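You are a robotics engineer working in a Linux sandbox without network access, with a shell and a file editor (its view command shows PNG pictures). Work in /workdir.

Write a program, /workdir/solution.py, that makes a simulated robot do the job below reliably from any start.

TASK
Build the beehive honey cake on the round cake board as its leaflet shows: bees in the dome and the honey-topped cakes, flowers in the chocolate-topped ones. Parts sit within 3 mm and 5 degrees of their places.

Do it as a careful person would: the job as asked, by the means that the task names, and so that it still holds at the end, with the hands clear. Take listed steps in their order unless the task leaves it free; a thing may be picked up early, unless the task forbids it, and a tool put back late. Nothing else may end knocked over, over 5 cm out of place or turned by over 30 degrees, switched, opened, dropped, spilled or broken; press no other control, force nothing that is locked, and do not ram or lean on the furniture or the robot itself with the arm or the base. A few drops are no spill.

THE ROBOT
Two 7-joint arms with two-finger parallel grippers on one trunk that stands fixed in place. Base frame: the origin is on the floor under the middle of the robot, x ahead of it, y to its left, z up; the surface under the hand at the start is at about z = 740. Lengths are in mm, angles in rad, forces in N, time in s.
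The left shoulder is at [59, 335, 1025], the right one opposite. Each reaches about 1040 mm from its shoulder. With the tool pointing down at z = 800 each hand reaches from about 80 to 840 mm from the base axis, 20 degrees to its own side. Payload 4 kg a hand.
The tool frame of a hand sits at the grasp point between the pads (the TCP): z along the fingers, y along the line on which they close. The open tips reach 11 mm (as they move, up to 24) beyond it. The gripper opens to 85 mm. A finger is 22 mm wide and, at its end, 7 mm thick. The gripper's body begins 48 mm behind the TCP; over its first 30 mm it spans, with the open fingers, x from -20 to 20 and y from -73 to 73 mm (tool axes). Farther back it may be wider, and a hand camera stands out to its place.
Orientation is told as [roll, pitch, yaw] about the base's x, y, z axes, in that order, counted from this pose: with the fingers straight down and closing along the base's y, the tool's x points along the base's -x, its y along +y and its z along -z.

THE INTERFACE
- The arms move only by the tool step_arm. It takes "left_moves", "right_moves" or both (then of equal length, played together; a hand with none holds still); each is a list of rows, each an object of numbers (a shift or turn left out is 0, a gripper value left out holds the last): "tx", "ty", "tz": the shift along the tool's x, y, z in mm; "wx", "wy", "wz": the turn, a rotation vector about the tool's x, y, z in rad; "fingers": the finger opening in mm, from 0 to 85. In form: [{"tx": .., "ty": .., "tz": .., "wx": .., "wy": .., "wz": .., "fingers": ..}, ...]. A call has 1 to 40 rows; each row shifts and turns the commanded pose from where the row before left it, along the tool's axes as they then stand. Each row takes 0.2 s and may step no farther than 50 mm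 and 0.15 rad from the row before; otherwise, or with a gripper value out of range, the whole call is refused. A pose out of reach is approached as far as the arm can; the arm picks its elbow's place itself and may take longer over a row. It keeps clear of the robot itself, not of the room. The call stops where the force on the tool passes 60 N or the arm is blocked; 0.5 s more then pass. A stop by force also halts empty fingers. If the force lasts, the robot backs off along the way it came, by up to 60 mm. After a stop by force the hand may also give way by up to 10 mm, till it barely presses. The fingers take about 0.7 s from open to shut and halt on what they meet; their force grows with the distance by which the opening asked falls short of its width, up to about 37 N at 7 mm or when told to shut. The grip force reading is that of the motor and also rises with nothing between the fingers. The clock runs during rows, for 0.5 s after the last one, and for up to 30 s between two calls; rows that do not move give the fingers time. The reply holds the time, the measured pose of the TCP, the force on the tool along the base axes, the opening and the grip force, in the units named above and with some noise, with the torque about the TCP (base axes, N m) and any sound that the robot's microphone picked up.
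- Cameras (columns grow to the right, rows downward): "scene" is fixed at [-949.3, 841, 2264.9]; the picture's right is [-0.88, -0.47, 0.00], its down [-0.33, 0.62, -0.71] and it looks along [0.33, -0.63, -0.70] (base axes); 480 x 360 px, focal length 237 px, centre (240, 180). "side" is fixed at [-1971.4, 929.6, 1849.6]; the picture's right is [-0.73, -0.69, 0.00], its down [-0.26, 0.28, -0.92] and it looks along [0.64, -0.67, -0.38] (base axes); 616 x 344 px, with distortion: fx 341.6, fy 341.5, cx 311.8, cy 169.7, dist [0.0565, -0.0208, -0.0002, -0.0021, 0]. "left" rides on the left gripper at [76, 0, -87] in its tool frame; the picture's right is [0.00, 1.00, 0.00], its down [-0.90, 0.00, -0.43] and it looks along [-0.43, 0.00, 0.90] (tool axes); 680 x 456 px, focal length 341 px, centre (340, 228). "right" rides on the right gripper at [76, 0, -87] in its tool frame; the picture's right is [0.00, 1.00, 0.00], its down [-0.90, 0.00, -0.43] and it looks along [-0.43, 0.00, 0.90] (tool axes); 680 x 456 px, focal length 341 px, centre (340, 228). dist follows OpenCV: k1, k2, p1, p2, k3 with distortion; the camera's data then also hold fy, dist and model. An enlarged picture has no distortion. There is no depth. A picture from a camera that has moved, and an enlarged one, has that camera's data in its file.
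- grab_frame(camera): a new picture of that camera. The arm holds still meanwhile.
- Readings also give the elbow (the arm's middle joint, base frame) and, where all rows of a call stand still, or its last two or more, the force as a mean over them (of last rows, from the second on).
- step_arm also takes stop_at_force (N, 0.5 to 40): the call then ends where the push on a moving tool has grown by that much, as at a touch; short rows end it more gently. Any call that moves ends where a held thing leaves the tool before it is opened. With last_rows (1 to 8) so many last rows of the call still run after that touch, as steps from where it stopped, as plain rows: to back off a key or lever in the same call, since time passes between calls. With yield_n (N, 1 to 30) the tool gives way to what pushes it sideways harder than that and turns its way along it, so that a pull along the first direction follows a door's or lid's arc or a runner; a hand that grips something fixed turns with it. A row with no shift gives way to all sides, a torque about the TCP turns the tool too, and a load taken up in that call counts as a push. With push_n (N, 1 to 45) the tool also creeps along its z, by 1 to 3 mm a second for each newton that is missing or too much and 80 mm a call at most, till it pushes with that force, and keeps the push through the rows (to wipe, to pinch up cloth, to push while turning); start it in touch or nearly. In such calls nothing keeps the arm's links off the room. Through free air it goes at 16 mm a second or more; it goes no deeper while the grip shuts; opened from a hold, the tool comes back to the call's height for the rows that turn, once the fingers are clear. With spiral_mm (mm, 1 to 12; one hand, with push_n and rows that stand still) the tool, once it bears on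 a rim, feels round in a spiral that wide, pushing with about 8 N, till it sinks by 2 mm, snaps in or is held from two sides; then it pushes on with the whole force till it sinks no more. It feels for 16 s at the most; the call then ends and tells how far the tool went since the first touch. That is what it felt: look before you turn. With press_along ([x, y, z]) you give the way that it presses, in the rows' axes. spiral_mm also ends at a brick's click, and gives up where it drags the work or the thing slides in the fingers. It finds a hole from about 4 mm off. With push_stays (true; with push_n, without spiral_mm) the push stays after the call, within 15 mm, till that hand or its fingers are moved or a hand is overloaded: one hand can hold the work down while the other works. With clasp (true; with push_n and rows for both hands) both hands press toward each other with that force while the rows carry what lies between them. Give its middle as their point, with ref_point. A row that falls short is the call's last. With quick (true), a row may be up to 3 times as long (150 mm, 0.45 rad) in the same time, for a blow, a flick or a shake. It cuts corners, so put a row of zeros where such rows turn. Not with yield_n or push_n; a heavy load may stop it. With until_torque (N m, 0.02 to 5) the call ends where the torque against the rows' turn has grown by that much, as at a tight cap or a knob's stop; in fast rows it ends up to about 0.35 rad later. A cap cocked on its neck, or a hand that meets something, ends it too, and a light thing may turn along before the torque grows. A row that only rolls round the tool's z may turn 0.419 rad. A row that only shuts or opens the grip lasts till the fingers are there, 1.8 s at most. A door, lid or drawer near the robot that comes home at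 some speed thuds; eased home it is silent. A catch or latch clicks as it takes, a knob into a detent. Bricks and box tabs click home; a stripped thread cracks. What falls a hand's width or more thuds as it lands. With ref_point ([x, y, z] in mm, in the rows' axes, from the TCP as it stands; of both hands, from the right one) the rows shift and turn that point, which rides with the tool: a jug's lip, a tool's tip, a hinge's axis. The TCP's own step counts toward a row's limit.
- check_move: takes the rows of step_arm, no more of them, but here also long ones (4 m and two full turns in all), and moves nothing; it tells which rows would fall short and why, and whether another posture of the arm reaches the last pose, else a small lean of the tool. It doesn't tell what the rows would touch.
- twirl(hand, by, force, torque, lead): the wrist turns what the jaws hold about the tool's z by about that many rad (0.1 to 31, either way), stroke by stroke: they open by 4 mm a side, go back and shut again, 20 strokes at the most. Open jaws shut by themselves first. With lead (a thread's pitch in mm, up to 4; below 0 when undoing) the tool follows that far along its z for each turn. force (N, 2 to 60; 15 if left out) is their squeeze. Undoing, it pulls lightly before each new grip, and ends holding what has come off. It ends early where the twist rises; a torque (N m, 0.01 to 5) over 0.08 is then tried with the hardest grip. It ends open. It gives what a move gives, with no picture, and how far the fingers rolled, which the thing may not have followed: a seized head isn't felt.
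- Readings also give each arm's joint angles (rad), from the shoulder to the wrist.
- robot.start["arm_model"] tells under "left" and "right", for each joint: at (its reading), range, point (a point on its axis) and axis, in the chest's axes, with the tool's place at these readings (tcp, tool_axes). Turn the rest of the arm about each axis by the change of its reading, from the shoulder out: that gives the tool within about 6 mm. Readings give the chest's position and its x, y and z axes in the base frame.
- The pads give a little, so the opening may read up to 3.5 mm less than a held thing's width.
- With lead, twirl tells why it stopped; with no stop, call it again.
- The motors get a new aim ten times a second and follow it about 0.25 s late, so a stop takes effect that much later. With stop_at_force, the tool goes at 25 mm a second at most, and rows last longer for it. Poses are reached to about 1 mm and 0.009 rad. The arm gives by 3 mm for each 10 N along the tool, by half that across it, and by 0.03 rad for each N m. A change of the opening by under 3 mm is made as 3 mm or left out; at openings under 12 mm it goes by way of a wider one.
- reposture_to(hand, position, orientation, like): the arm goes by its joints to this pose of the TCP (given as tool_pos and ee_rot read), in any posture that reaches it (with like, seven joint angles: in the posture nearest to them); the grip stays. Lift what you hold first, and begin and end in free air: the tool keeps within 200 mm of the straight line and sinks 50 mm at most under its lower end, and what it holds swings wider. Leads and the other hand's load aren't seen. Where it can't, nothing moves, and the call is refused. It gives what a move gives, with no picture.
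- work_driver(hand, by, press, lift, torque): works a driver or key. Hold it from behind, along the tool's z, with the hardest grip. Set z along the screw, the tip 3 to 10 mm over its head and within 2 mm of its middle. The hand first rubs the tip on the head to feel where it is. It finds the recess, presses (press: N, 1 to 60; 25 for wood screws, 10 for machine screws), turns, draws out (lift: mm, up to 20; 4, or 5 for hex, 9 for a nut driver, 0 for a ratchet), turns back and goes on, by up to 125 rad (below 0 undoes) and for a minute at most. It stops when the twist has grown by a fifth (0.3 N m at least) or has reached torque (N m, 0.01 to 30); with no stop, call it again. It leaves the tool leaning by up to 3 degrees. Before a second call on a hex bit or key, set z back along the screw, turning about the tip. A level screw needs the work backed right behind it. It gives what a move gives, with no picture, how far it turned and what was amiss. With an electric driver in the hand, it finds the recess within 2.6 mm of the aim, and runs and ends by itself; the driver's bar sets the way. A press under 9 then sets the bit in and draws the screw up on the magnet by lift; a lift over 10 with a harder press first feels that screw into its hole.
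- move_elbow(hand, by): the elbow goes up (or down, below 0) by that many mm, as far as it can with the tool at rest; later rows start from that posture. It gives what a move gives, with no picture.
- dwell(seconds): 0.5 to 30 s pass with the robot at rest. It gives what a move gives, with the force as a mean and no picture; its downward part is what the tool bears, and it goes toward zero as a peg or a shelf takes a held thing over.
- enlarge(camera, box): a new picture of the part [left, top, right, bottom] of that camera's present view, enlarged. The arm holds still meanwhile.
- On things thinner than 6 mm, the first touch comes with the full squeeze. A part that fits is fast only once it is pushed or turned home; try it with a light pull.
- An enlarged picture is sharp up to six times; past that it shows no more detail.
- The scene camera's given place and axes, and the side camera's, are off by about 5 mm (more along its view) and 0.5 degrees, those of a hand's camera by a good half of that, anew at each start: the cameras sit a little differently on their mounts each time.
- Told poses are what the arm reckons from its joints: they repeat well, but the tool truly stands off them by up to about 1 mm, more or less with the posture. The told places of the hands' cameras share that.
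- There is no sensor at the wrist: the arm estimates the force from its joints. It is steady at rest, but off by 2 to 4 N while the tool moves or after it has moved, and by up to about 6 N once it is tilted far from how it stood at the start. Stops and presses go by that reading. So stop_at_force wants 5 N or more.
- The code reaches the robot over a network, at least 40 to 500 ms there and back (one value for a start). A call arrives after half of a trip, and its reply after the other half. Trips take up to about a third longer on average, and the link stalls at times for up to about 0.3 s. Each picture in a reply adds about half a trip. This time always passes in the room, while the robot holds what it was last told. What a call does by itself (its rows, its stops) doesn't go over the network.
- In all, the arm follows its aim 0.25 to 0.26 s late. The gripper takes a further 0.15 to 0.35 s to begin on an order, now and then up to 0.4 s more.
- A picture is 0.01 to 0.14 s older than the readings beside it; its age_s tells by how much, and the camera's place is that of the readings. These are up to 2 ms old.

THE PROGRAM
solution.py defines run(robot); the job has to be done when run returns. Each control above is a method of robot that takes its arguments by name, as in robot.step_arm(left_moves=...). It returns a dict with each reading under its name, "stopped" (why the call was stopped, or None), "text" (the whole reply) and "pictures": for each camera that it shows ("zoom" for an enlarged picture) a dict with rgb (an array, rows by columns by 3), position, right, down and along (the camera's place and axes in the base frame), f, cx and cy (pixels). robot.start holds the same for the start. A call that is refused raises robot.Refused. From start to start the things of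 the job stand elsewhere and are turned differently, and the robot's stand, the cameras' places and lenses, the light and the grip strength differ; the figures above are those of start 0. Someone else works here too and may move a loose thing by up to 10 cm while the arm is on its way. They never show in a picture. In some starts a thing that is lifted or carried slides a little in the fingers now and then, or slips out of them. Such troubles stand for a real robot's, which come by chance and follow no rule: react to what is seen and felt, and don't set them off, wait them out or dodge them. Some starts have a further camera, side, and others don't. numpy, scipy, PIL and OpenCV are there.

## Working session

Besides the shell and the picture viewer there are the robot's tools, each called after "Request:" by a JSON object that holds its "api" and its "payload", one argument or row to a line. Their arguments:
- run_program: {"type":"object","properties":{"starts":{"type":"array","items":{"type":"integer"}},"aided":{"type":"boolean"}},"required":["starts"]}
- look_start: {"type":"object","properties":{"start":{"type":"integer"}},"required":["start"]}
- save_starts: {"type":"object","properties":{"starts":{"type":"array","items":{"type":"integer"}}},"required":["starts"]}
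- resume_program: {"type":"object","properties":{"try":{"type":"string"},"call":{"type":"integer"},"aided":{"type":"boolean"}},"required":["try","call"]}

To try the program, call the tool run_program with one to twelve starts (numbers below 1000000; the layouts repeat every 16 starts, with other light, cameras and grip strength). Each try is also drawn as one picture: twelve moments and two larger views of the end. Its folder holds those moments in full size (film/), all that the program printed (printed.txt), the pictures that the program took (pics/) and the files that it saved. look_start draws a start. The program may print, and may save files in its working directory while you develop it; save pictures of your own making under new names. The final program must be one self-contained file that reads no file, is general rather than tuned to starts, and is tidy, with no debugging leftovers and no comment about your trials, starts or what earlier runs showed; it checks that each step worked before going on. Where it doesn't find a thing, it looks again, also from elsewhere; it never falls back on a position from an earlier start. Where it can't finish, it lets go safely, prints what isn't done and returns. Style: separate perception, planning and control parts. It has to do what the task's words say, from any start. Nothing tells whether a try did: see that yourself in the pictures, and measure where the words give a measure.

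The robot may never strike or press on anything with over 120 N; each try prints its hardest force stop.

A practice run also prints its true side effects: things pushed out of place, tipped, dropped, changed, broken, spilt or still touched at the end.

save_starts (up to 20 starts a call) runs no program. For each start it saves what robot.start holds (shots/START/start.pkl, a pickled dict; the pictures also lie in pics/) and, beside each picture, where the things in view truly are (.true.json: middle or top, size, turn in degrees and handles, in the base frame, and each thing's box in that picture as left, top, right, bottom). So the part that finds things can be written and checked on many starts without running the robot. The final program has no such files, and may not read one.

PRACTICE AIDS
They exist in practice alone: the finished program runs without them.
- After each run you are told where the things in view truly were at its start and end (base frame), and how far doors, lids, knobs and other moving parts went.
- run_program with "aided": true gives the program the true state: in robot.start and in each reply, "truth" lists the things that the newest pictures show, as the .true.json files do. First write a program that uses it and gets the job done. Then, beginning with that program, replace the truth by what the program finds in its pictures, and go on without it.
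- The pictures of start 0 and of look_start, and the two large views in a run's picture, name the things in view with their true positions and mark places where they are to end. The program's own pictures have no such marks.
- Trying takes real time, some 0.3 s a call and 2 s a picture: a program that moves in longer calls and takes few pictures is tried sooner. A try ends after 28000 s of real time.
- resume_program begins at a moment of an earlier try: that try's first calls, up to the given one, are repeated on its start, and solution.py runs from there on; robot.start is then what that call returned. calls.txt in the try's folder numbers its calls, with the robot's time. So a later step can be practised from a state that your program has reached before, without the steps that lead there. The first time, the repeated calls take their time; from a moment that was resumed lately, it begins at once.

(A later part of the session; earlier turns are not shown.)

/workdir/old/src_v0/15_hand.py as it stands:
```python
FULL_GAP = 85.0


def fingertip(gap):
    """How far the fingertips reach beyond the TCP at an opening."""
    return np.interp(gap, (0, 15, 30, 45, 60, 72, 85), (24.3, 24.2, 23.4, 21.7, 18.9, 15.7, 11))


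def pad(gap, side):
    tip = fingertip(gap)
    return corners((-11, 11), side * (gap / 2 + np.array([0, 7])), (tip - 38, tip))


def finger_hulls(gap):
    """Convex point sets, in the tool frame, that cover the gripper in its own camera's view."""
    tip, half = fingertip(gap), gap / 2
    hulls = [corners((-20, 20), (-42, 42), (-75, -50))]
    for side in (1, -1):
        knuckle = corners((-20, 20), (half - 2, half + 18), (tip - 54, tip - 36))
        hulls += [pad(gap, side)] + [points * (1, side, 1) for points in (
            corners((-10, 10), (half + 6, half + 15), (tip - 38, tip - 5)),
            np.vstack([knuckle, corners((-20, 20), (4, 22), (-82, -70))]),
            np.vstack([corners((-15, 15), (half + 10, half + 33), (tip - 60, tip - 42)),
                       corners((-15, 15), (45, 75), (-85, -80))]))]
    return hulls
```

Request:
{"api": "run_program", "payload": {
  "starts": [512,513,514,523,524,525]
}}

```text
start 512: the program ran to its end; ended at 1383 s after 751 calls; force stops 0; side effects: none; picture: runs/064_start512/film.png
truly, at the start (base frame, mm): round cake board middle [652.0, 96.0, 753.0], turned -89.0 degrees; doorway cake layer middle [458.0, 364.0, 748.0], turned 85.0 degrees; widest plain cake layer middle [754.0, 300.0, 748.0], turned -91.0 degrees; wide cake layer middle [845.0, 448.0, 748.0], turned 9.0 degrees; medium cake layer middle [611.0, 476.0, 748.0], turned 119.0 degrees; narrow cake layer middle [789.0, -430.0, 748.0], turned 140.0 degrees; solid cake layer middle [865.0, -184.0, 748.0], turned -74.0 degrees; glazed cake dome middle [718.0, -277.0, 751.0], turned -153.0 degrees; honey-topped comb cake middle [614.0, -96.0, 756.0], turned 132.0 degrees; chocolate-topped comb cake middle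 [762.0, -102.0, 756.0], turned 165.0 degrees; honey-topped comb cake middle [949.0, -159.0, 756.0], turned 13.0 degrees; chocolate-topped comb cake middle [405.0, -113.0, 756.0], turned 88.0 degrees; honey-topped comb cake middle [335.0, -245.0, 756.0], turned -17.0 degrees; chocolate-topped comb cake middle [623.0, -248.0, 756.0], turned -124.0 degrees; sugar bee middle [682.0, -128.0, 747.0], turned -154.0 degrees; sugar flower middle [617.0, -425.0, 756.0], turned -166.0 degrees
truly, at the end (base frame, mm): round cake board middle [652.0, 96.0, 753.0], turned -89.0 degrees; doorway cake layer middle [653.0, 95.0, 768.0], turned -89.0 degrees; widest plain cake layer middle [653.0, 95.0, 784.0], turned -90.0 degrees; wide cake layer middle [653.0, 95.0, 800.0], turned 10.0 degrees; medium cake layer middle [652.0, 95.0, 816.0], turned 75.0 degrees; narrow cake layer middle [653.0, 95.0, 832.0], turned 172.0 degrees; solid cake layer middle [653.0, 96.0, 848.0], turned -27.0 degrees; glazed cake dome middle [654.0, 97.0, 867.0], turned -92.0 degrees; honey-topped comb cake middle [655.0, 5.0, 776.0], turned -149.0 degrees; chocolate-topped comb cake middle [575.0, 48.0, 776.0], turned -89.0 degrees; honey-topped comb cake middle [573.0, 139.0, 776.0], turned -28.0 degrees; chocolate-topped comb cake middle [650.0, 186.0, 776.0], turned 151.0 degrees; honey-topped comb cake middle [380.0, 159.0, 756.0], turned 30.0 degrees; chocolate-topped comb cake middle [380.0, -140.0, 756.0], turned 172.0 degrees; sugar bee middle [654.0, 97.0, 877.0], turned -88.0 degrees; sugar flower middle [467.0, -95.0, 756.0], turned -105.0 degrees
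doorway layer: the doorway layer isn't where it was
honey-topped cake: stopped in row 6 (left hand): the held thing left the tool
sugar bee: the sugar bee isn't where it was
sugar bee: the sugar bee isn't where it was
Not in place: 1 x honey-topped cake, 1 x chocolate-topped cake, 2 x sugar bee, 3 x sugar flower

start 513: the program ran to its end; ended at 1485 s after 929 calls; force stops 0; side effects: none; picture: runs/064_start513/film.png
truly, at the start (base frame, mm): round cake board middle [653.0, 196.0, 753.0], turned -88.0 degrees; doorway cake layer middle [541.0, 573.0, 748.0], turned -178.0 degrees; widest plain cake layer middle [745.0, 405.0, 748.0], turned -90.0 degrees; wide cake layer middle [731.0, 535.0, 748.0], turned 97.0 degrees; medium cake layer middle [502.0, 415.0, 748.0], turned -90.0 degrees; narrow cake layer middle [779.0, 12.0, 748.0], turned -88.0 degrees; solid cake layer middle [819.0, -272.0, 748.0], turned 65.0 degrees; glazed cake dome middle [715.0, -114.0, 751.0], turned 64.0 degrees; honey-topped comb cake middle [378.0, -80.0, 756.0], turned -115.0 degrees; chocolate-topped comb cake middle [672.0, 4.0, 756.0], turned 50.0 degrees; honey-topped comb cake middle [794.0, -85.0, 756.0], turned 40.0 degrees; chocolate-topped comb cake middle [923.0, -107.0, 756.0], turned -43.0 degrees; honey-topped comb cake middle [590.0, -329.0, 756.0], turned 101.0 degrees; chocolate-topped comb cake middle [799.0, -173.0, 756.0], turned 119.0 degrees; sugar bee middle [444.0, 216.0, 747.0], turned 105.0 degrees; sugar flower middle [636.0, -139.0, 756.0], turned 156.0 degrees
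truly, at the end (base frame, mm): round cake board middle [653.0, 196.0, 753.0], turned -88.0 degrees; doorway cake layer middle [653.0, 196.0, 768.0], turned -87.0 degrees; widest plain cake layer middle [653.0, 197.0, 784.0], turned -103.0 degrees; wide cake layer middle [652.0, 196.0, 800.0], turned 69.0 degrees; medium cake layer middle [653.0, 197.0, 816.0], turned -118.0 degrees; narrow cake layer middle [653.0, 196.0, 832.0], turned -160.0 degrees; solid cake layer middle [654.0, 196.0, 848.0], turned 142.0 degrees; glazed cake dome middle [654.0, 197.0, 867.0], turned 141.0 degrees; honey-topped comb cake middle [656.0, 106.0, 776.0], turned -148.0 degrees; chocolate-topped comb cake middle [649.0, 288.0, 776.0], turned 32.0 degrees; honey-topped comb cake middle [730.0, 244.0, 776.0], turned -148.0 degrees; chocolate-topped comb cake middle [576.0, 147.0, 776.0], turned -88.0 degrees; honey-topped comb cake middle [572.0, 238.0, 776.0], turned 32.0 degrees; chocolate-topped comb cake middle [733.0, 154.0, 776.0], turned 92.0 degrees; sugar bee middle [730.0, 245.0, 791.0], turned -87.0 degrees; sugar flower middle [553.0, 183.0, 781.0], turned 100.0 degrees
sugar flower: stopped in row 3 (left hand): the held thing left the tool
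sugar flower: the sugar flower isn't where it was
sugar flower: the arm has no free way
sugar flower: the arm has no free way
sugar flower: the arm has no free way
sugar flower: the arm has no free way
sugar flower: the sugar flower isn't where it was
Not in place: 1 x sugar flower

start 514: the program ran to its end; ended at 1135 s after 645 calls; force stops 0; side effects: none; picture: runs/064_start514/film.png
truly, at the start (base frame, mm): round cake board middle [619.0, 47.0, 753.0], turned -89.0 degrees; doorway cake layer middle [463.0, 438.0, 748.0], turned -132.0 degrees; widest plain cake layer middle [640.0, 268.0, 748.0], turned -177.0 degrees; wide cake layer middle [804.0, 395.0, 748.0], turned 60.0 degrees; medium cake layer middle [507.0, 274.0, 748.0], turned -174.0 degrees; narrow cake layer middle [743.0, -218.0, 748.0], turned 2.0 degrees; solid cake layer middle [663.0, -350.0, 748.0], turned -6.0 degrees; glazed cake dome middle [575.0, -467.0, 751.0], turned -152.0 degrees; honey-topped comb cake middle [796.0, -318.0, 756.0], turned 45.0 degrees; chocolate-topped comb cake middle [398.0, 44.0, 756.0], turned 35.0 degrees; honey-topped comb cake middle [655.0, -220.0, 756.0], turned -63.0 degrees; chocolate-topped comb cake middle [402.0, -414.0, 756.0], turned 67.0 degrees; honey-topped comb cake middle [704.0, -123.0, 756.0], turned -88.0 degrees; chocolate-topped comb cake middle [594.0, -139.0, 756.0], turned -170.0 degrees; sugar bee middle [430.0, -254.0, 747.0], turned 63.0 degrees; sugar flower middle [384.0, -177.0, 756.0], turned 16.0 degrees
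truly, at the end (base frame, mm): round cake board middle [619.0, 47.0, 753.0], turned -89.0 degrees; doorway cake layer middle [619.0, 47.0, 768.0], turned -90.0 degrees; widest plain cake layer middle [619.0, 47.0, 784.0], turned 154.0 degrees; wide cake layer middle [620.0, 47.0, 800.0], turned 90.0 degrees; medium cake layer middle [619.0, 47.0, 816.0], turned 142.0 degrees; narrow cake layer middle [620.0, 47.0, 832.0], turned -12.0 degrees; solid cake layer middle [620.0, 47.0, 848.0], turned -21.0 degrees; glazed cake dome middle [620.0, 47.0, 867.0], turned 171.0 degrees; honey-topped comb cake middle [697.0, 93.0, 776.0], turned 91.0 degrees; chocolate-topped comb cake middle [617.0, 138.0, 776.0], turned 151.0 degrees; honey-topped comb cake middle [621.0, -43.0, 776.0], turned -89.0 degrees; chocolate-topped comb cake middle [699.0, 3.0, 776.0], turned -28.0 degrees; honey-topped comb cake middle [539.0, 90.0, 776.0], turned 91.0 degrees; chocolate-topped comb cake middle [541.0, 0.0, 776.0], turned -29.0 degrees; sugar bee middle [621.0, -43.0, 791.0], turned -88.0 degrees; sugar flower middle [617.0, 138.0, 790.0], turned -161.0 degrees
medium layer: the medium layer isn't where it was
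dome: stopped in row 4 (right hand): the held thing left the tool
chocolate-topped cake: it lies otherwise than it seemed
sugar bee: the honey-topped cake isn't where it was

start 523: the program ran to its end; ended at 1081 s after 636 calls; force stops 0; side effects: none; picture: runs/064_start523/film.png
truly, at the start (base frame, mm): round cake board middle [663.0, 98.0, 753.0], turned -89.0 degrees; doorway cake layer middle [580.0, 522.0, 748.0], turned -27.0 degrees; widest plain cake layer middle [711.0, 315.0, 748.0], turned 72.0 degrees; wide cake layer middle [735.0, 450.0, 748.0], turned -90.0 degrees; medium cake layer middle [372.0, 260.0, 748.0], turned -7.0 degrees; narrow cake layer middle [790.0, -105.0, 748.0], turned -90.0 degrees; solid cake layer middle [774.0, -214.0, 748.0], turned -173.0 degrees; glazed cake dome middle [810.0, -338.0, 751.0], turned 141.0 degrees; honey-topped comb cake middle [355.0, -172.0, 756.0], turned -97.0 degrees; chocolate-topped comb cake middle [709.0, -108.0, 756.0], turned -84.0 degrees; honey-topped comb cake middle [339.0, 4.0, 756.0], turned 166.0 degrees; chocolate-topped comb cake middle [456.0, -71.0, 756.0], turned 47.0 degrees; honey-topped comb cake middle [600.0, -424.0, 756.0], turned 177.0 degrees; chocolate-topped comb cake middle [673.0, -270.0, 756.0], turned -158.0 degrees; sugar bee middle [474.0, 53.0, 747.0], turned 144.0 degrees; sugar flower middle [604.0, -210.0, 756.0], turned -159.0 degrees
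truly, at the end (base frame, mm): round cake board middle [663.0, 98.0, 753.0], turned -89.0 degrees; doorway cake layer middle [663.0, 98.0, 768.0], turned -90.0 degrees; widest plain cake layer middle [663.0, 98.0, 784.0], turned 57.0 degrees; wide cake layer middle [662.0, 99.0, 800.0], turned -119.0 degrees; medium cake layer middle [664.0, 99.0, 816.0], turned -81.0 degrees; narrow cake layer middle [664.0, 98.0, 832.0], turned -74.0 degrees; solid cake layer middle [663.0, 99.0, 848.0], turned 142.0 degrees; glazed cake dome middle [663.0, 98.0, 867.0], turned 155.0 degrees; honey-topped comb cake middle [585.0, 143.0, 776.0], turned -90.0 degrees; chocolate-topped comb cake middle [662.0, 190.0, 776.0], turned -90.0 degrees; honey-topped comb cake middle [664.0, 8.0, 776.0], turned 151.0 degrees; chocolate-topped comb cake middle [586.0, 51.0, 776.0], turned -29.0 degrees; honey-topped comb cake middle [741.0, 146.0, 776.0], turned 31.0 degrees; chocolate-topped comb cake middle [742.0, 54.0, 776.0], turned 151.0 degrees; sugar bee middle [663.0, 98.0, 877.0], turned -88.0 degrees; star die middle [355.0, -528.0, 763.0], turned -90.0 degrees
honey-topped cake: stopped in row 7 (right hand): the held thing left the tool
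chocolate-topped cake: stopped in row 5 (left hand): the held thing left the tool
sugar flower: the sugar flower isn't where it was

start 524: the program ran to its end; ended at 1037 s after 671 calls; force stops 0; side effects: none; picture: runs/064_start524/film.png
truly, at the start (base frame, mm): round cake board middle [605.0, 100.0, 753.0], turned -90.0 degrees; doorway cake layer middle [456.0, 509.0, 748.0], turned -91.0 degrees; widest plain cake layer middle [695.0, 302.0, 748.0], turned -90.0 degrees; wide cake layer middle [861.0, 430.0, 748.0], turned -70.0 degrees; medium cake layer middle [440.0, 294.0, 748.0], turned -1.0 degrees; narrow cake layer middle [712.0, -94.0, 748.0], turned -53.0 degrees; solid cake layer middle [753.0, -219.0, 748.0], turned -75.0 degrees; glazed cake dome middle [735.0, -388.0, 751.0], turned 96.0 degrees; honey-topped comb cake middle [564.0, -123.0, 756.0], turned -78.0 degrees; chocolate-topped comb cake middle [625.0, -210.0, 756.0], turned 27.0 degrees; honey-topped comb cake middle [637.0, -411.0, 756.0], turned -121.0 degrees; chocolate-topped comb cake middle [856.0, -207.0, 756.0], turned 148.0 degrees; honey-topped comb cake middle [553.0, -416.0, 756.0], turned -128.0 degrees; chocolate-topped comb cake middle [418.0, 10.0, 756.0], turned 150.0 degrees; sugar bee middle [556.0, -248.0, 747.0], turned 74.0 degrees; sugar flower middle [370.0, -202.0, 756.0], turned -6.0 degrees
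truly, at the end (base frame, mm): round cake board middle [605.0, 100.0, 753.0], turned -90.0 degrees; doorway cake layer middle [605.0, 100.0, 768.0], turned -89.0 degrees; widest plain cake layer middle [605.0, 100.0, 784.0], turned -119.0 degrees; wide cake layer middle [606.0, 100.0, 800.0], turned -145.0 degrees; medium cake layer middle [605.0, 101.0, 816.0], turned -30.0 degrees; narrow cake layer middle [604.0, 102.0, 832.0], turned -96.0 degrees; solid cake layer middle [606.0, 100.0, 848.0], turned -90.0 degrees; glazed cake dome middle [606.0, 100.0, 867.0], turned 123.0 degrees; honey-topped comb cake middle [526.0, 146.0, 776.0], turned 90.0 degrees; chocolate-topped comb cake middle [526.0, 54.0, 776.0], turned 30.0 degrees; honey-topped comb cake middle [684.0, 145.0, 776.0], turned -90.0 degrees; chocolate-topped comb cake middle [605.0, 190.0, 776.0], turned -150.0 degrees; honey-topped comb cake middle [604.0, 9.0, 776.0], turned -150.0 degrees; chocolate-topped comb cake middle [684.0, 54.0, 776.0], turned -150.0 degrees; sugar bee middle [606.0, 100.0, 877.0], turned -89.0 degrees; star die middle [305.0, -528.0, 763.0], turned -90.0 degrees
narrow layer: stopped in row 7 (left hand): the held thing left the tool

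start 525: the program ran to its end; ended at 1196 s after 686 calls; force stops 0; side effects: none; picture: runs/064_start525/film.png
truly, at the start (base frame, mm): round cake board middle [567.0, 104.0, 753.0], turned -90.0 degrees; doorway cake layer middle [453.0, 444.0, 748.0], turned -12.0 degrees; widest plain cake layer middle [698.0, 321.0, 748.0], turned -91.0 degrees; wide cake layer middle [667.0, 451.0, 748.0], turned -88.0 degrees; medium cake layer middle [473.0, 303.0, 748.0], turned -76.0 degrees; narrow cake layer middle [834.0, -192.0, 748.0], turned 82.0 degrees; solid cake layer middle [766.0, -359.0, 748.0], turned -153.0 degrees; glazed cake dome middle [692.0, -224.0, 751.0], turned 13.0 degrees; honey-topped comb cake middle [627.0, -82.0, 756.0], turned 11.0 degrees; chocolate-topped comb cake middle [718.0, -96.0, 756.0], turned -178.0 degrees; honey-topped comb cake middle [617.0, -250.0, 756.0], turned -42.0 degrees; chocolate-topped comb cake middle [885.0, -371.0, 756.0], turned -111.0 degrees; honey-topped comb cake middle [396.0, -31.0, 756.0], turned -99.0 degrees; chocolate-topped comb cake middle [857.0, -279.0, 756.0], turned 90.0 degrees; sugar bee middle [422.0, -299.0, 747.0], turned 84.0 degrees; sugar flower middle [614.0, -411.0, 756.0], turned -47.0 degrees
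truly, at the end (base frame, mm): round cake board middle [567.0, 104.0, 753.0], turned -90.0 degrees; doorway cake layer middle [567.0, 104.0, 768.0], turned -91.0 degrees; widest plain cake layer middle [567.0, 105.0, 784.0], turned -121.0 degrees; wide cake layer middle [567.0, 105.0, 800.0], turned -133.0 degrees; medium cake layer middle [567.0, 105.0, 816.0], turned -106.0 degrees; narrow cake layer middle [567.0, 105.0, 832.0], turned 30.0 degrees; solid cake layer middle [568.0, 104.0, 848.0], turned -107.0 degrees; glazed cake dome middle [568.0, 105.0, 867.0], turned 13.0 degrees; honey-topped comb cake middle [647.0, 150.0, 776.0], turned -90.0 degrees; chocolate-topped comb cake middle [647.0, 59.0, 776.0], turned -90.0 degrees; honey-topped comb cake middle [568.0, 13.0, 776.0], turned -90.0 degrees; chocolate-topped comb cake middle [488.0, 59.0, 776.0], turned -91.0 degrees; honey-topped comb cake middle [490.0, 150.0, 776.0], turned -90.0 degrees; chocolate-topped comb cake middle [568.0, 195.0, 776.0], turned -30.0 degrees; sugar bee middle [568.0, 13.0, 791.0], turned -91.0 degrees; sugar flower middle [648.0, 59.0, 790.0], turned 53.0 degrees
narrow layer: the narrow layer isn't where it was
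sugar bee: the honey-topped cake isn't where it was
sugar bee: the honey-topped cake isn't where it was
```

```bash
cd /workdir; export OMP_NUM_THREADS=1; python3 -m dev.sum 064
```

```text
(no output)
```

View /workdir/view/a.png

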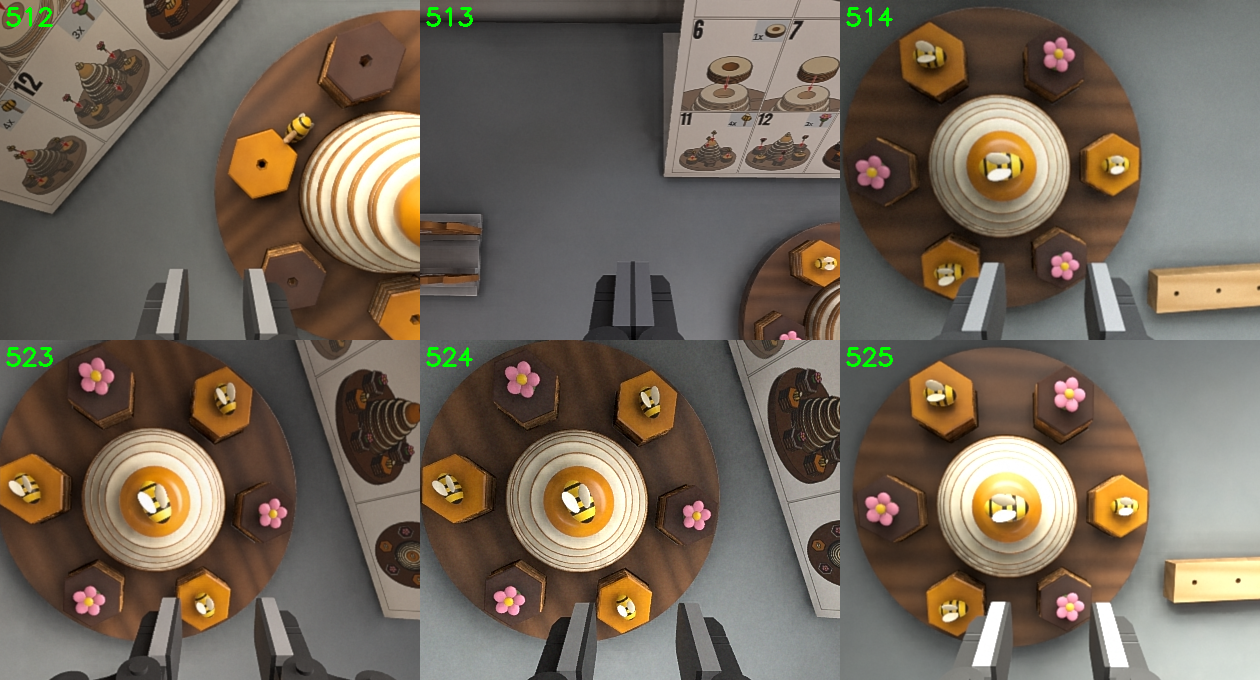

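```bash
cd /workdir && export OMP_NUM_THREADS=1; cat dev/pm.py dev/p2c.py dev/seq.py; ls runs/064_start512/pics/*.png | wc -l; ls runs/064_start513/pics/*.png | wc -l; ls runs/064_start512/pics | tail -4; cat dev/rec.py
```

```text
import sys,cv2,glob,numpy as np
cols=int(sys.argv[1]);ims=[];w=1360//cols
for a in sys.argv[2:]:
    if 'start' in a: run=a;continue
    lo,hi=map(int,(a.split('-')*2)[:2]) if '-' in a else (int(a),)*2
    for i in range(lo,hi+1):
        for p in glob.glob(f'runs/{run}/pics/{i:03d}_*.png'):
            im=cv2.resize(cv2.imread(p),(w,w*2//3),interpolation=cv2.INTER_AREA);cv2.putText(im,f'{run[-3:]}:{i}',(3,16),0,.5,(0,255,0),2);ims.append(im)
ims+=[0*ims[0]]*(-len(ims)%cols)
cv2.imwrite('view/a.png',np.vstack([np.hstack(ims[i:i+cols]) for i in range(0,len(ims),cols)]))
# python3 dev/p2c.py RUN pic... : the call numbers of pictures
import sys,glob,os
run=sys.argv[1];P=sorted(int(os.path.basename(p).split('_')[0]) for p in glob.glob(f'runs/{run}/pics/*.png'));P=[p for p in P if p]
C=[l.split() for l in open(f'runs/{run}/calls.txt')];K=[c for c in C if c[3] in('enlarge','grab_frame')]
print(len(P),len(K),[(int(a),K[P.index(int(a))][:2]) for a in sys.argv[2:]])
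# python3 dev/seq.py RUN c0 c1 : calls in short; pictures with their camera's place
import sys,glob,os,json
run=sys.argv[1];P=sorted((int(os.path.basename(p).split('_')[0]),p) for p in glob.glob(f'runs/{run}/pics/*.json'));P=iter([p for p in P if p[0]])
t0=0;o=[]
for l in open(f'runs/{run}/calls.txt'):
    n,t,_,w=l.split()[:4];n=int(n);t=float(t);p=next(P) if w in('enlarge','grab_frame') else None
    if int(sys.argv[2])<=n<=int(sys.argv[3]):
        o.append('[c%d p%d %d,%d]'%(n,p[0],*json.load(open(p[1]))['position'][:2]) if p else '%.1f'%(t-t0)+('R' if w[0]=='r' else ''))
    t0=t
print(' '.join(o))
244
353
805_zoom.json
805_zoom.png
809_zoom.json
809_zoom.png
import pickle,time
np.set_printoptions(precision=2,suppress=True,linewidth=200)
class Recorder:
    def __init__(s,robot):
        s.robot=robot;s.start=robot.start;s.Refused=robot.Refused;s.last={k:v for k,v in robot.start.items() if k not in('pictures','arm_model')};s.n=0;s.calls=0;s.truth=robot.start.get('truth')
    def __getattr__(s,name):
        def call(**k):
            r=getattr(s.robot,name)(**k);s.calls+=1
            if r.get('pictures'):
                s.truth=r.get('truth');pic=dict(list(r['pictures'].values())[0]);pic['png']=cv2.imencode('.png',pic.pop('rgb'))[1]
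                pickle.dump(dict(pic=pic,side=k['camera'],r=s.last,truth=s.truth,call=s.calls),open('p%03d.pkl'%s.n,'wb'));s.n+=1
            elif 'time' in r: s.last={k:v for k,v in r.items() if k!='pictures'}
            return r
        return call
def fs(f): return '%s yaw %.1f tilt %.1f q %.2f seen %.2f'%(f.pose[:3,3],np.degrees(yaw_of(f.pose)),np.degrees(tilt_of(f.pose)),f.quality,f.seen)
```

```bash
cd /workdir && sed -n 1,86p src/32_world.py; sed -n 114,175p src/32_world.py; cat src/15_hand.py
```

```text
def placed(poses, balls):
    """Balls given in a moving frame, at these poses of it."""
    poses = np.asarray(poses)
    centres = balls[..., :3] @ poses[..., :3, :3].swapaxes(-1, -2) + poses[..., None, :3, 3]
    return np.concatenate([centres, np.broadcast_to(balls[..., 3:], centres[..., :1].shape)], -1)


def headroom(balls):
    """How high over the table each set of balls is."""
    return (balls[..., 2] - balls[..., 3]).min(-1) - TABLE


class World:
    """What stands on the table: the things of the kit, and pillars round everything else."""

    AMPLE = 30.0             # more room than this is not told apart

    def __init__(self):
        self.things, self.furnishings = [], np.empty((0, 3))
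        self.set_clutter([])

    def set_clutter(self, tops):
        cells = [(x, y, z) for x, y, top in tops for z in np.arange(top, TABLE - CELL / 2, -CELL)]
        self.tops, self.clutter = np.reshape(tops, (-1, 3)), cKDTree(np.reshape(cells, (-1, 3)))
        if not self.furnishings.size:
            self.furnishings = self.tops

    def is_furnished(self, point):
        """Whether something other than the kit has stood at a point from the first."""
        return (flat_distance(self.furnishings, point) < 20).any()

    def all_of(self, kind):
        return [thing for thing in self.things if thing.kind is kind]

    def lacks(self, kind):
        return len(self.all_of(kind)) < kind.count

    def resting_on(self, base):
        return [thing for thing in self.things if thing.base is base]

    def besides(self, thing):
        return [other for other in self.things if other is not thing]

    def under(self, thing):
        """The highest thing that lies beneath this one's middle; None for the table."""
        middle = apply(thing.pose, thing.kind.middle)
        below = [other for other in self.besides(thing)
                 if other.top[2] < middle[2] and not self.bears(thing, other)
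                 and other.kind.shape.distance(other.pose, (*middle[:2], other.top[2] - 10)) < 0]
        return max(below, key=lambda other: other.top[2], default=None)

    def bears(self, base, thing):
        return thing.base is not None and (thing.base is base or self.bears(base, thing.base))

    def is_covered(self, part):
        """Whether a part has to be there, as it bears a thing that is not lost."""
        return part.kind in PARTS and any(self.bears(part, thing) and not thing.lost
                                          for thing in self.things)

    def taking_up(self, part, site):
        """The other things that lie where the part is to go."""
        return [thing for thing in self.resting_on(site.base) if thing is not part
                and flat_distance(thing.position, site.poses[0][:3, 3])
                < thing.kind.radius + part.kind.radius + 4]

    def neighbours(self, part):
        """The parts that may be in a hand's way to this one: the loose ones, then the cakes
        round the hive; the nearest first."""
        apart = {other: flat_distance(other.position, part.position) - other.kind.radius
                 for other in self.besides(part)
                 if other.kind in ((HONEY, CHOCOLATE) if other.base else PARTS)}
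        near = [other for other in apart
                if apart[other] < part.kind.radius + (30 if other.base else 70)]
        return sorted(near, key=lambda other: (other.base is not None, apart[other]))

    def forget(self, thing):
        for load in self.resting_on(thing):
            self.forget(load)
        self.things.remove(thing)

    def correct(self, thing, pose):
        """Takes a new measurement of a thing; what it carries goes along."""
        for load in self.resting_on(thing):
            self.correct(load, pose @ inv(thing.pose) @ load.pose)
        thing.pose = pose



def ways(start, goal, stride=35.0):
    """Paths from one tool pose to another that go up, across and down; low ones come first."""
    middle = (start[:3, 3] + goal[:3, 3]) / 2
    detours = itertools.product((0, 35, 70, 110, 160, 220, 290), (0, 120, 240))
    for rise, back in sorted(detours, key=lambda detour: detour[0] + detour[1] / 2):
        cruise = min(start[2, 3], goal[2, 3]) + rise
        first, last = (shifted(pose, max(0, cruise - pose[2, 3]) * Z) for pose in (start, goal))
        via = np.r_[middle[0] - back, middle[1], (first[2, 3] + last[2, 3]) / 2]
        up = glide(start, first, stride) + [first] if cruise > start[2, 3] else []
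        down = [last] + glide(last, goal, stride) if cruise > goal[2, 3] else []
        for across in sorted((glide(first, last, stride, turns, via) for turns in (0, 1, -1)),
                             key=len)[:2]:
            yield up + across + down


def route(world, linkage, joints, start, goal, balls, without=(), margin=0.05):
    """A free path that the arm can follow, and the joint angles at its end; or None."""
    ends = placed([start, goal], balls)
    at_ends = np.minimum(world.room(ends, without), headroom(ends)) - 2
    if at_ends[1] < -2:
        return None
    for path in ways(start, goal):
        swept = placed(path, balls)
        away = flat_distance(swept[:, None, 0], ends[:, 0])
        needed = np.minimum(20, (at_ends + 0.2 * away).min(1))
        if (np.minimum(world.room(swept, without), headroom(swept)) >= needed).all():
            end = linkage.follow(joints, path, margin)
            if end is not None:
                return path, end
    return None


def viewpoints(world, arm, target, eyes):
    """Tool poses that show the target from one of the eyes, as (cost, pose); the best first."""
    forward = unit((target - arm.linkage.shoulder) * (1, 1, 0))
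    turns = [spin(lean * np.cross(forward, Z)) @ spin(yaw * Z) @ POINTING_DOWN
             for lean in (-0.2, 0, 0.3, 0.6, 0.85) for yaw in around(16)]
    tools = np.array([frame(eye - turn @ arm.camera.mount[:3, 3], turn)
                      for eye in eyes for turn in turns])
    right, down, along = (inv(tools @ arm.camera.mount) @ np.r_[target, 1]).T[:3]
    aside = np.maximum(abs(right) / 0.7, abs(down + 0.25 * along) / 0.25) / np.maximum(along, 1)
    balls = placed(tools, np.vstack([hand_balls(arm.gap), pad_balls(0)]))
    free = (aside < 1) & (np.minimum(world.room(balls), headroom(balls)) > 22)
    costs = np.where(free, arm.linkage.strain(tools) + aside, np.inf)
    costs += np.repeat(np.arange(len(eyes)), len(turns)) * 0.3
    return [(costs[i], tools[i]) for i in np.argsort(costs)[:6] if costs[i] < np.inf]


FULL_GAP = 85.0
POINTING_DOWN = np.diag([-1.0, 1.0, -1.0])


def fingertip(gap):
    """How far the fingertips reach beyond the TCP at an opening."""
    return np.interp(gap, (0, 15, 30, 45, 60, 72, 85), (24.3, 24.2, 23.4, 21.7, 18.9, 15.7, 11))


def pad_shape(gap):
    """Both pads in the tool frame, as they look, with their rounded ends."""
    end = fingertip(gap) + 0.7
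    profile = [(6 + 5 * np.cos(angle), end - 5 + 5 * np.sin(angle))
               for angle in np.linspace(0, TAU / 4, 6)] + [(11, end - 37)]
    pad = np.vstack([corners((-x, x), gap / 2 + np.array([0.15, 6.75]), (z,)) for x, z in profile])
    return Shape(*(Piece(pad * (1, side, 1), ANY, samples=80) for side in (1, -1)))


def finger_hulls(gap):
    """Convex point sets, in the tool frame, that cover the gripper in its own camera's view."""
    tip, half = fingertip(gap), gap / 2
    finger = [corners((-11, 11), (half, half + 7), (tip - 38, tip + 1)),
              corners((-10, 10), (half + 6, half + 15), (tip - 38, tip - 5)),
              np.vstack([corners((-20, 20), (half - 2, half + 18), (tip - 54, tip - 36)),
                         corners((-20, 20), (4, 22), (-82, -70))]),
              np.vstack([corners((-15, 15), (half + 10, half + 33), (tip - 60, tip - 42)),
                         corners((-15, 15), (45, 75), (-85, -80))])]
    palm = corners((-20, 20), (-42, 42), (-75, -50))
    return [palm] + [points * (1, side, 1) for points in finger for side in (1, -1)]


def both_sides(balls):
    return np.vstack([balls, np.array(balls) * (1, -1, 1, 1)])


def pad_balls(gap):
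    """Balls (x, y, z, radius) in the tool frame that cover the ends of the fingers."""
    tip, half = fingertip(gap), gap / 2
    return both_sides([(x, half + 3.5, tip - 3.5, 3.5) for x in (-7.5, -2.5, 2.5, 7.5)]
                      + [(x, half + 6.5, tip - up, 7) for x in (-4, 4) for up in (12, 22, 32)])


def body_balls(gap):
    """Balls that cover the rest of the hand, its camera and the wrist."""
    tip, half = fingertip(gap), gap / 2
    links = [(x, half + out, tip - up, 14) for x in (-6, 6) for out, up in ((8, 50), (19, 56))]
    palm = [(0, 34 + half / 2, -56, 19), (0, 55, -80, 20), (0, 20, -70, 24), (57, 24, -152, 30)]
    return np.vstack([both_sides(links + palm),
                      [(83, 0, -98, 24), (52, 0, -108, 24), (-38, 0, -99, 23), (0, 0, -100, 36),
                       (0, 0, -135, 42), (0, 0, -180, 48), (0, 0, -240, 52), (0, 0, -310, 60)]])


def hand_balls(gap):
    return np.vstack([pad_balls(gap), body_balls(gap)])


def pad_bottom(tools, gaps):
    """The height of the pads' lowest corner at these tool poses."""
    x, y, z, height = np.moveaxis(tools[..., 2, :], -1, 0)
    return height + fingertip(gaps) * z - 11 * abs(x) - (gaps / 2 + 11) * abs(y)
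```

```bash
cd /workdir; ls; ls runs | tail -15; md5sum solution.py; wc -l src/*.py; cat src/50_job.py
```

```text
bak
build.py
dev
old
pics
runs
shots
solution.py
src
start0
tools_overview.py
view
062_start234
062_start404
062_start406
063_start403
063_start407
063_start408
063_start409
063_start410
063_start501
064_start512
064_start513
064_start514
064_start523
064_start524
064_start525
b89e301d9d79282dc0ed88ab05bce690  solution.py
   113 src/00_geometry.py
   335 src/10_kit.py
    62 src/15_hand.py
   261 src/20_vision.py
   182 src/25_detect.py
   207 src/27_track.py
    68 src/30_arm_model.py
   163 src/32_world.py
   309 src/34_steps.py
   168 src/40_control.py
   171 src/44_hands.py
   324 src/50_job.py
  2363 total
# ======================================================================================
# The job
# ======================================================================================

AIMED_AT = 1.8, 3.5 * DEGREE         # a part that was just put farther off than this is set again
TOLERATED = 2.7, 4.5 * DEGREE        # the task's tolerance, less that of a measurement
BEARABLE = 4.0, 10 * DEGREE          # work goes on atop a part that seems no farther off than this
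ATTEMPTS, ROUNDS = 14, 8

# Stations of the survey: rows of (x, z, forward lean), and each arm's y.
SURVEY_ROWS = (440, 1030, 0), (640, 1150, 0.7), (610, 1030, 0.12), (740, 1030, 0.55)
SURVEY_COLUMNS = {"right": (-400, -80), "left": (470, 170)}
SURVEY_SHIFTS = (0, 0, 0), (-30, -60, 20), (-30, 60, 20)


class Job:
    def __init__(self, robot):
        self.hands, self.places = Hands(robot), leaflet()
        self.world, self.survey_shifts = self.hands.world, itertools.cycle(SURVEY_SHIFTS)

    @property
    def board(self):
        return next(iter(self.world.all_of(BOARD)), None)

    def wake(self):
        """Sends the arms to their sides, and measures where their cameras sit. The pads are
        seen against one background after another, until they fit well."""
        for arm in self.hands.arms:
            views = arm.look_at_pads()
            for ahead in (0, 80, 160):
                with suppress(Mishap):
                    arm.go_home()
                    if ahead:
                        arm.move(shifted(arm.home, ahead * X), 30)
                views = views[-2:] + arm.look_at_pads()
                fit = fit_pads(views)
                if fit.quality > SURE - 0.05:
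                    break
            arm.camera.mount = inv(fit.pose) @ arm.camera.mount
            with suppress(Mishap):
                arm.go_home()

    def survey(self):
        """Looks the whole table over, in pairs of pictures, for what is missing of the kit and
        for what is in the way. Each survey looks from other places than the one before."""
        views, pairs, world, shift = [], [], self.world, next(self.survey_shifts)
        for arm in self.hands.arms:
            for row, (x, z, lean) in enumerate(SURVEY_ROWS):
                turn = spin(-lean * Y) @ spin(TAU / 2 * Z) @ POINTING_DOWN
                for y in SURVEY_COLUMNS[arm.side][::(-1) ** row]:
                    with suppress(Mishap):
                        self.hands.travel(arm, frame(np.add((x, y, z), shift), turn), 0)
                        first = arm.look()
                        if z < 1100:
                            views.append(first)
                        arm.move(shifted(arm.aim, 40 * Y), 41)
                        pairs.append((first.monochrome(), arm.look().monochrome()))
        world.things += detect(views, KINDS, world.things)
        clouds = [stereo_points(*pair, world.things) for pair in pairs]
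        world.set_clutter(pillars(np.vstack([np.empty((0, 3)), *clouds])))
        for kind in PARTS:
            while world.lacks(kind) and self.follow_up(stray := Thing(kind, np.eye(4)), views):
                world.things.append(stray)

    def study(self, thing, pose):
        """Looks for a thing near a pose, closely and from two sides. Tells whether it is there."""
        guess, others, views = replace(thing, pose=pose), self.world.besides(thing), []
        eyes = [guess.position + 70 * way + (-back, 0, 180 + thing.kind.radius)
                for back in (0, 70, 140) for way in heading(around(6) + TAU / 4)]
        eyes.sort(key=lambda eye: round(sum(other.hides(guess.hull, eye).mean()
                                            for other in others), 1))
        with suppress(Mishap):
            for _ in range(2):
                views.append(self.hands.go_and_look(guess.position, eyes, guess.hull, 22))
                eyes = [eye for eye in eyes if norm(eye - views[0].eye) > 110]
        fit = len(views) == 2 and examine(views, guess, others)
        alike = [other for other in others if not other.lost
                 and (other.kind is thing.kind or other.kind.tumbles and thing.kind.tumbles)]
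        if not fit or any(overlap(Thing(thing.kind, fit.pose), other) for other in alike):
            return False
        if self.world.is_covered(thing):
            thing.pose = fit.pose
        else:
            self.world.correct(thing, fit.pose)
            thing.base, thing.studied = self.world.under(thing), False
        self.world.set_clutter(thing.disown(self.world.tops))
        thing.lost = False
        return True

    def follow_up(self, thing, views):
        """Studies each spot where the views may show the thing; what was always there is no
        fallen cake. Tells whether it was found."""
        kind, tried = thing.kind, []
        for view in views:
            for pose in sightings(view, thing, self.world.besides(thing)):
                fallen = kind.tumbles and tilt_of(pose) > 2 * DEGREE
                if fallen and self.world.is_furnished(apply(pose, kind.middle)):
                    continue
                if at_hand(pose) and all(norm(pose[:3, 3] - point) > 8 for point in tried):
                    tried.append(pose[:3, 3])
                    if self.study(thing, pose):
                        return True
        return False

    def search(self, thing):
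        """Finds a lost thing again: where it lay, then from above round there. If it is neither
        near nor hidden beneath its load, it is forgotten."""
        def views(middle):
            for target in [middle, *(middle + 110 * heading(around(4)))]:
                eyes = [target + (-back, 0, 300) for back in (0, 100, 200)]
                with suppress(Mishap):
                    yield self.hands.go_and_look(target, eyes)

        in_the_air = thing.position[2] > thing.floor + 35
        if not in_the_air and self.study(thing, thing.pose) or self.world.is_covered(thing):
            thing.lost = False
        elif not self.follow_up(thing, views(np.r_[thing.position[:2], TABLE])):
            self.world.forget(thing)

    def find_doorway(self, ring):
        """Looks at the ring's side from one way after another, to learn how it is turned.
        A doorway that no view shows is taken to be in the part that was not seen."""
        unseen, bearing = np.ones(360), yaw_of(ring.pose) - TAU / 4
        for _ in range(5):
            eyes = [ring.position + out * heading(bearing + aside) + up * Z
                    for aside in (0, 0.35, -0.35, 0.7, -0.7)
                    for out, up in ((190, 190), (150, 170), (230, 270))]
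            try:
                view = self.hands.go_and_look(ring.position, eyes, ring.hull)
            except Mishap:
                break
            if not self.hands.measure(view, ring):
                raise Lost(ring)
            darkness = doorway_darkness(view.screened(ring, self.world.things), ring)
            unseen[np.isfinite(darkness)] = 0
            best = np.argmax(np.nan_to_num(darkness))
            whole = np.isfinite(darkness[[best - 2, best - 358]]).all()
            ring.studied = whole and darkness[best] > 0.4
            if not darkness[best] > 0.25:
                best = np.argmax(sum(np.roll(unseen, by) * (90 - abs(by)) for by in range(-45, 46)))
            bearing = best * DEGREE
            if ring.studied:
                break
        ring.pose = ring.pose @ level(0 * Z, bearing + TAU / 4 - yaw_of(ring.pose))

    def is_filled(self, place, limits=TOLERATED):
        part = place.part
        return (part in self.world.things and not part.lost
                and part.base is (place.below.part if place.below else self.board)
                and part.base is not None and (part.studied or part.kind is not DOORWAY)
                and np.less(misplacement(place, self.board), limits).all())

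    def can_stay(self, place):
        """Whether a place's part sits well enough. A cake that is still bare is easily reset."""
        bare = not (place.kind.tip or self.world.resting_on(place.part))
        return self.is_filled(place, AIMED_AT if bare else TOLERATED)

    def can_bear(self, place):
        """Whether what a place's part is to rest on is ready for it."""
        if not place.below:
            return self.board is not None
        if place.kind.tip:
            return self.is_filled(place.below, BEARABLE)
        return self.can_stay(place.below)

    def recover(self):
        """Gets the hand clear, checks what it holds, and finds whatever is lost."""
        hands = self.hands
        hands.back_off()
        if hands.load:
            with suppress(Lost):
                hands.check_load(hands.active.look(hands.load_hull()))
        if hands.load and any(thing.lost for thing in self.world.things):
            hands.lay_down()
        for thing in list(self.world.things):
            if thing.lost and thing in self.world.things:
                self.search(thing)

    def bring(self, part, goals, done):
        """Moves a part toward the goal sites, transfer by transfer, until it is seen to be done."""
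        hands, made, failed = self.hands, [], []
        for _ in range(ATTEMPTS):
            step = None
            try:
                self.recover()
                if part not in self.world.things or not goals():
                    break
                if part.kind is DOORWAY and not part.studied and not hands.load:
                    self.find_doorway(part)
                if not hands.load and done():
                    return True
                sites, grip = goals(), (hands.active, hands.grasp) if hands.load else None
                step = plan_step(self.world, hands.arms, part, sites, grip, made, failed)
                if step:
                    if not hands.load:
                        hands.take(part, step)
                    hands.put(step, AIMED_AT if step.site in sites else np.inf)
                    made.append(step)
                elif hands.load:
                    hands.lay_down()
                elif not hands.active.at_home:
                    hands.park()
                else:
                    break
            except Mishap as mishap:
                print(f"{part.kind.name}: {mishap}")
                if step:
                    failed.append(step)
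        self.free_hand()
        return False

    def set_aside(self, part):
        """Lays a part on a free spot of the table, after whatever rests on it."""
        start = part.position

        def goals():
            return [site for site in table_sites(self.world, part, aslant=True)
                    if flat_distance(site.poses[0][:3, 3], start) > 80]

        def done():
            return part.base is None and flat_distance(part.position, start) > 60

        loads = self.world.resting_on(part)
        return all(map(self.set_aside, loads)) and self.bring(part, goals, done)

    def dig_out(self, part):
        """Sets a part aside, and first as many of its neighbours as that takes."""
        return self.set_aside(part) or any(
            part in self.world.things and self.set_aside(other) and self.set_aside(part)
            for other in self.world.neighbours(part))

    def candidates(self, place):
        """The parts that may go to a place, the handiest first. The dome may at last have the bee
        of a small cake, since a lying bee can only be stood up in a free hole of those."""
        world = self.world
        taken = [other.part for other in self.places if other is not place
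                 and other.kind is place.kind and self.is_filled(other, BEARABLE)]
        free = [part for part in world.all_of(place.kind) if part not in taken]
        free.sort(key=lambda part: (part is place.part, bool(part.base), world.room_around(part)),
                  reverse=True)
        return free + taken if place.below and place.below.kind is DOME else free

    def fill(self, place):
        """Brings a part to the place, after taking away what lies on it or in the place.
        Tells whether one is seen to sit there."""
        world = self.world

        def goals():
            return [goal_site(place, self.board)] if self.can_bear(place) else []

        def bring():
            in_the_way = [thing for site in goals() for thing in world.taking_up(place.part, site)]
            return (all(map(self.set_aside, world.resting_on(place.part) + in_the_way))
                    and self.bring(place.part, goals, lambda: self.is_filled(place, AIMED_AT))
                    or self.is_filled(place))

        parts = self.candidates(place)
        for place.part in parts:
            if bring():
                return True
        return bool(parts and goals()) and self.dig_out(place.part) and bring()

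    def inspect(self):
        """Looks at the board and at each thing on it once more; last, from high up, at the hive."""
        hands, board = self.hands, self.board
        for foot in (place for place in self.places[::-1] if not place.below):
            stack = [place for place in self.places if flat_distance(place.point, foot.point) < 1]
            top = stack[-1].part.top
            eyes = [top + (-back, 0, up) for up in (170, 220) for back in (0, 60, 120)]
            if not hands.measure(hands.go_and_look(top, eyes), board):
                raise Lost(board)
            view = hands.active.look(np.vstack([place.part.hull for place in stack]))
            for place in stack:
                if place.kind.tip and len(stack) > 2:
                    view = hands.active.look(place.part.hull)
                place.part.lost = not (hands.measure(view, place.part) and self.is_filled(place))

    def free_hand(self):
        with suppress(Mishap):
            self.hands.back_off()
            if self.hands.load:
                self.hands.lay_down()

    def open_places(self):
        return [place for place in self.places if not self.is_filled(place)]

    def attend(self, place):
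        """Finds what is lost and fills the place if it is open, after a survey if the board or
        a part of its kind is missing. Tells whether the place is filled."""
        with suppress(Mishap):
            self.recover()
        if self.can_stay(place):
            return True
        if self.world.lacks(BOARD) or self.world.lacks(place.kind):
            self.survey()
        return self.fill(place)

    def build(self):
        """Fills the places in their order, then checks them all; what is amiss is done again."""
        self.wake()
        for _ in range(ROUNDS):
            if all(map(self.attend, self.places)):
                with suppress(Mishap):
                    self.inspect()
                    self.recover()
                    if not self.open_places():
                        return

    def finish(self):
        """Lets go, takes the hands away and tells what isn't done."""
        self.free_hand()
        with suppress(Mishap):
            self.hands.park()
        undone = Counter(place.kind.name for place in self.open_places())
        if undone:
            print("Not in place:", ", ".join(f"{count} x {name}" for name, count in undone.items()))


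def run(robot):
    job = Job(robot)
    try:
        job.build()
    finally:
        job.finish()
```

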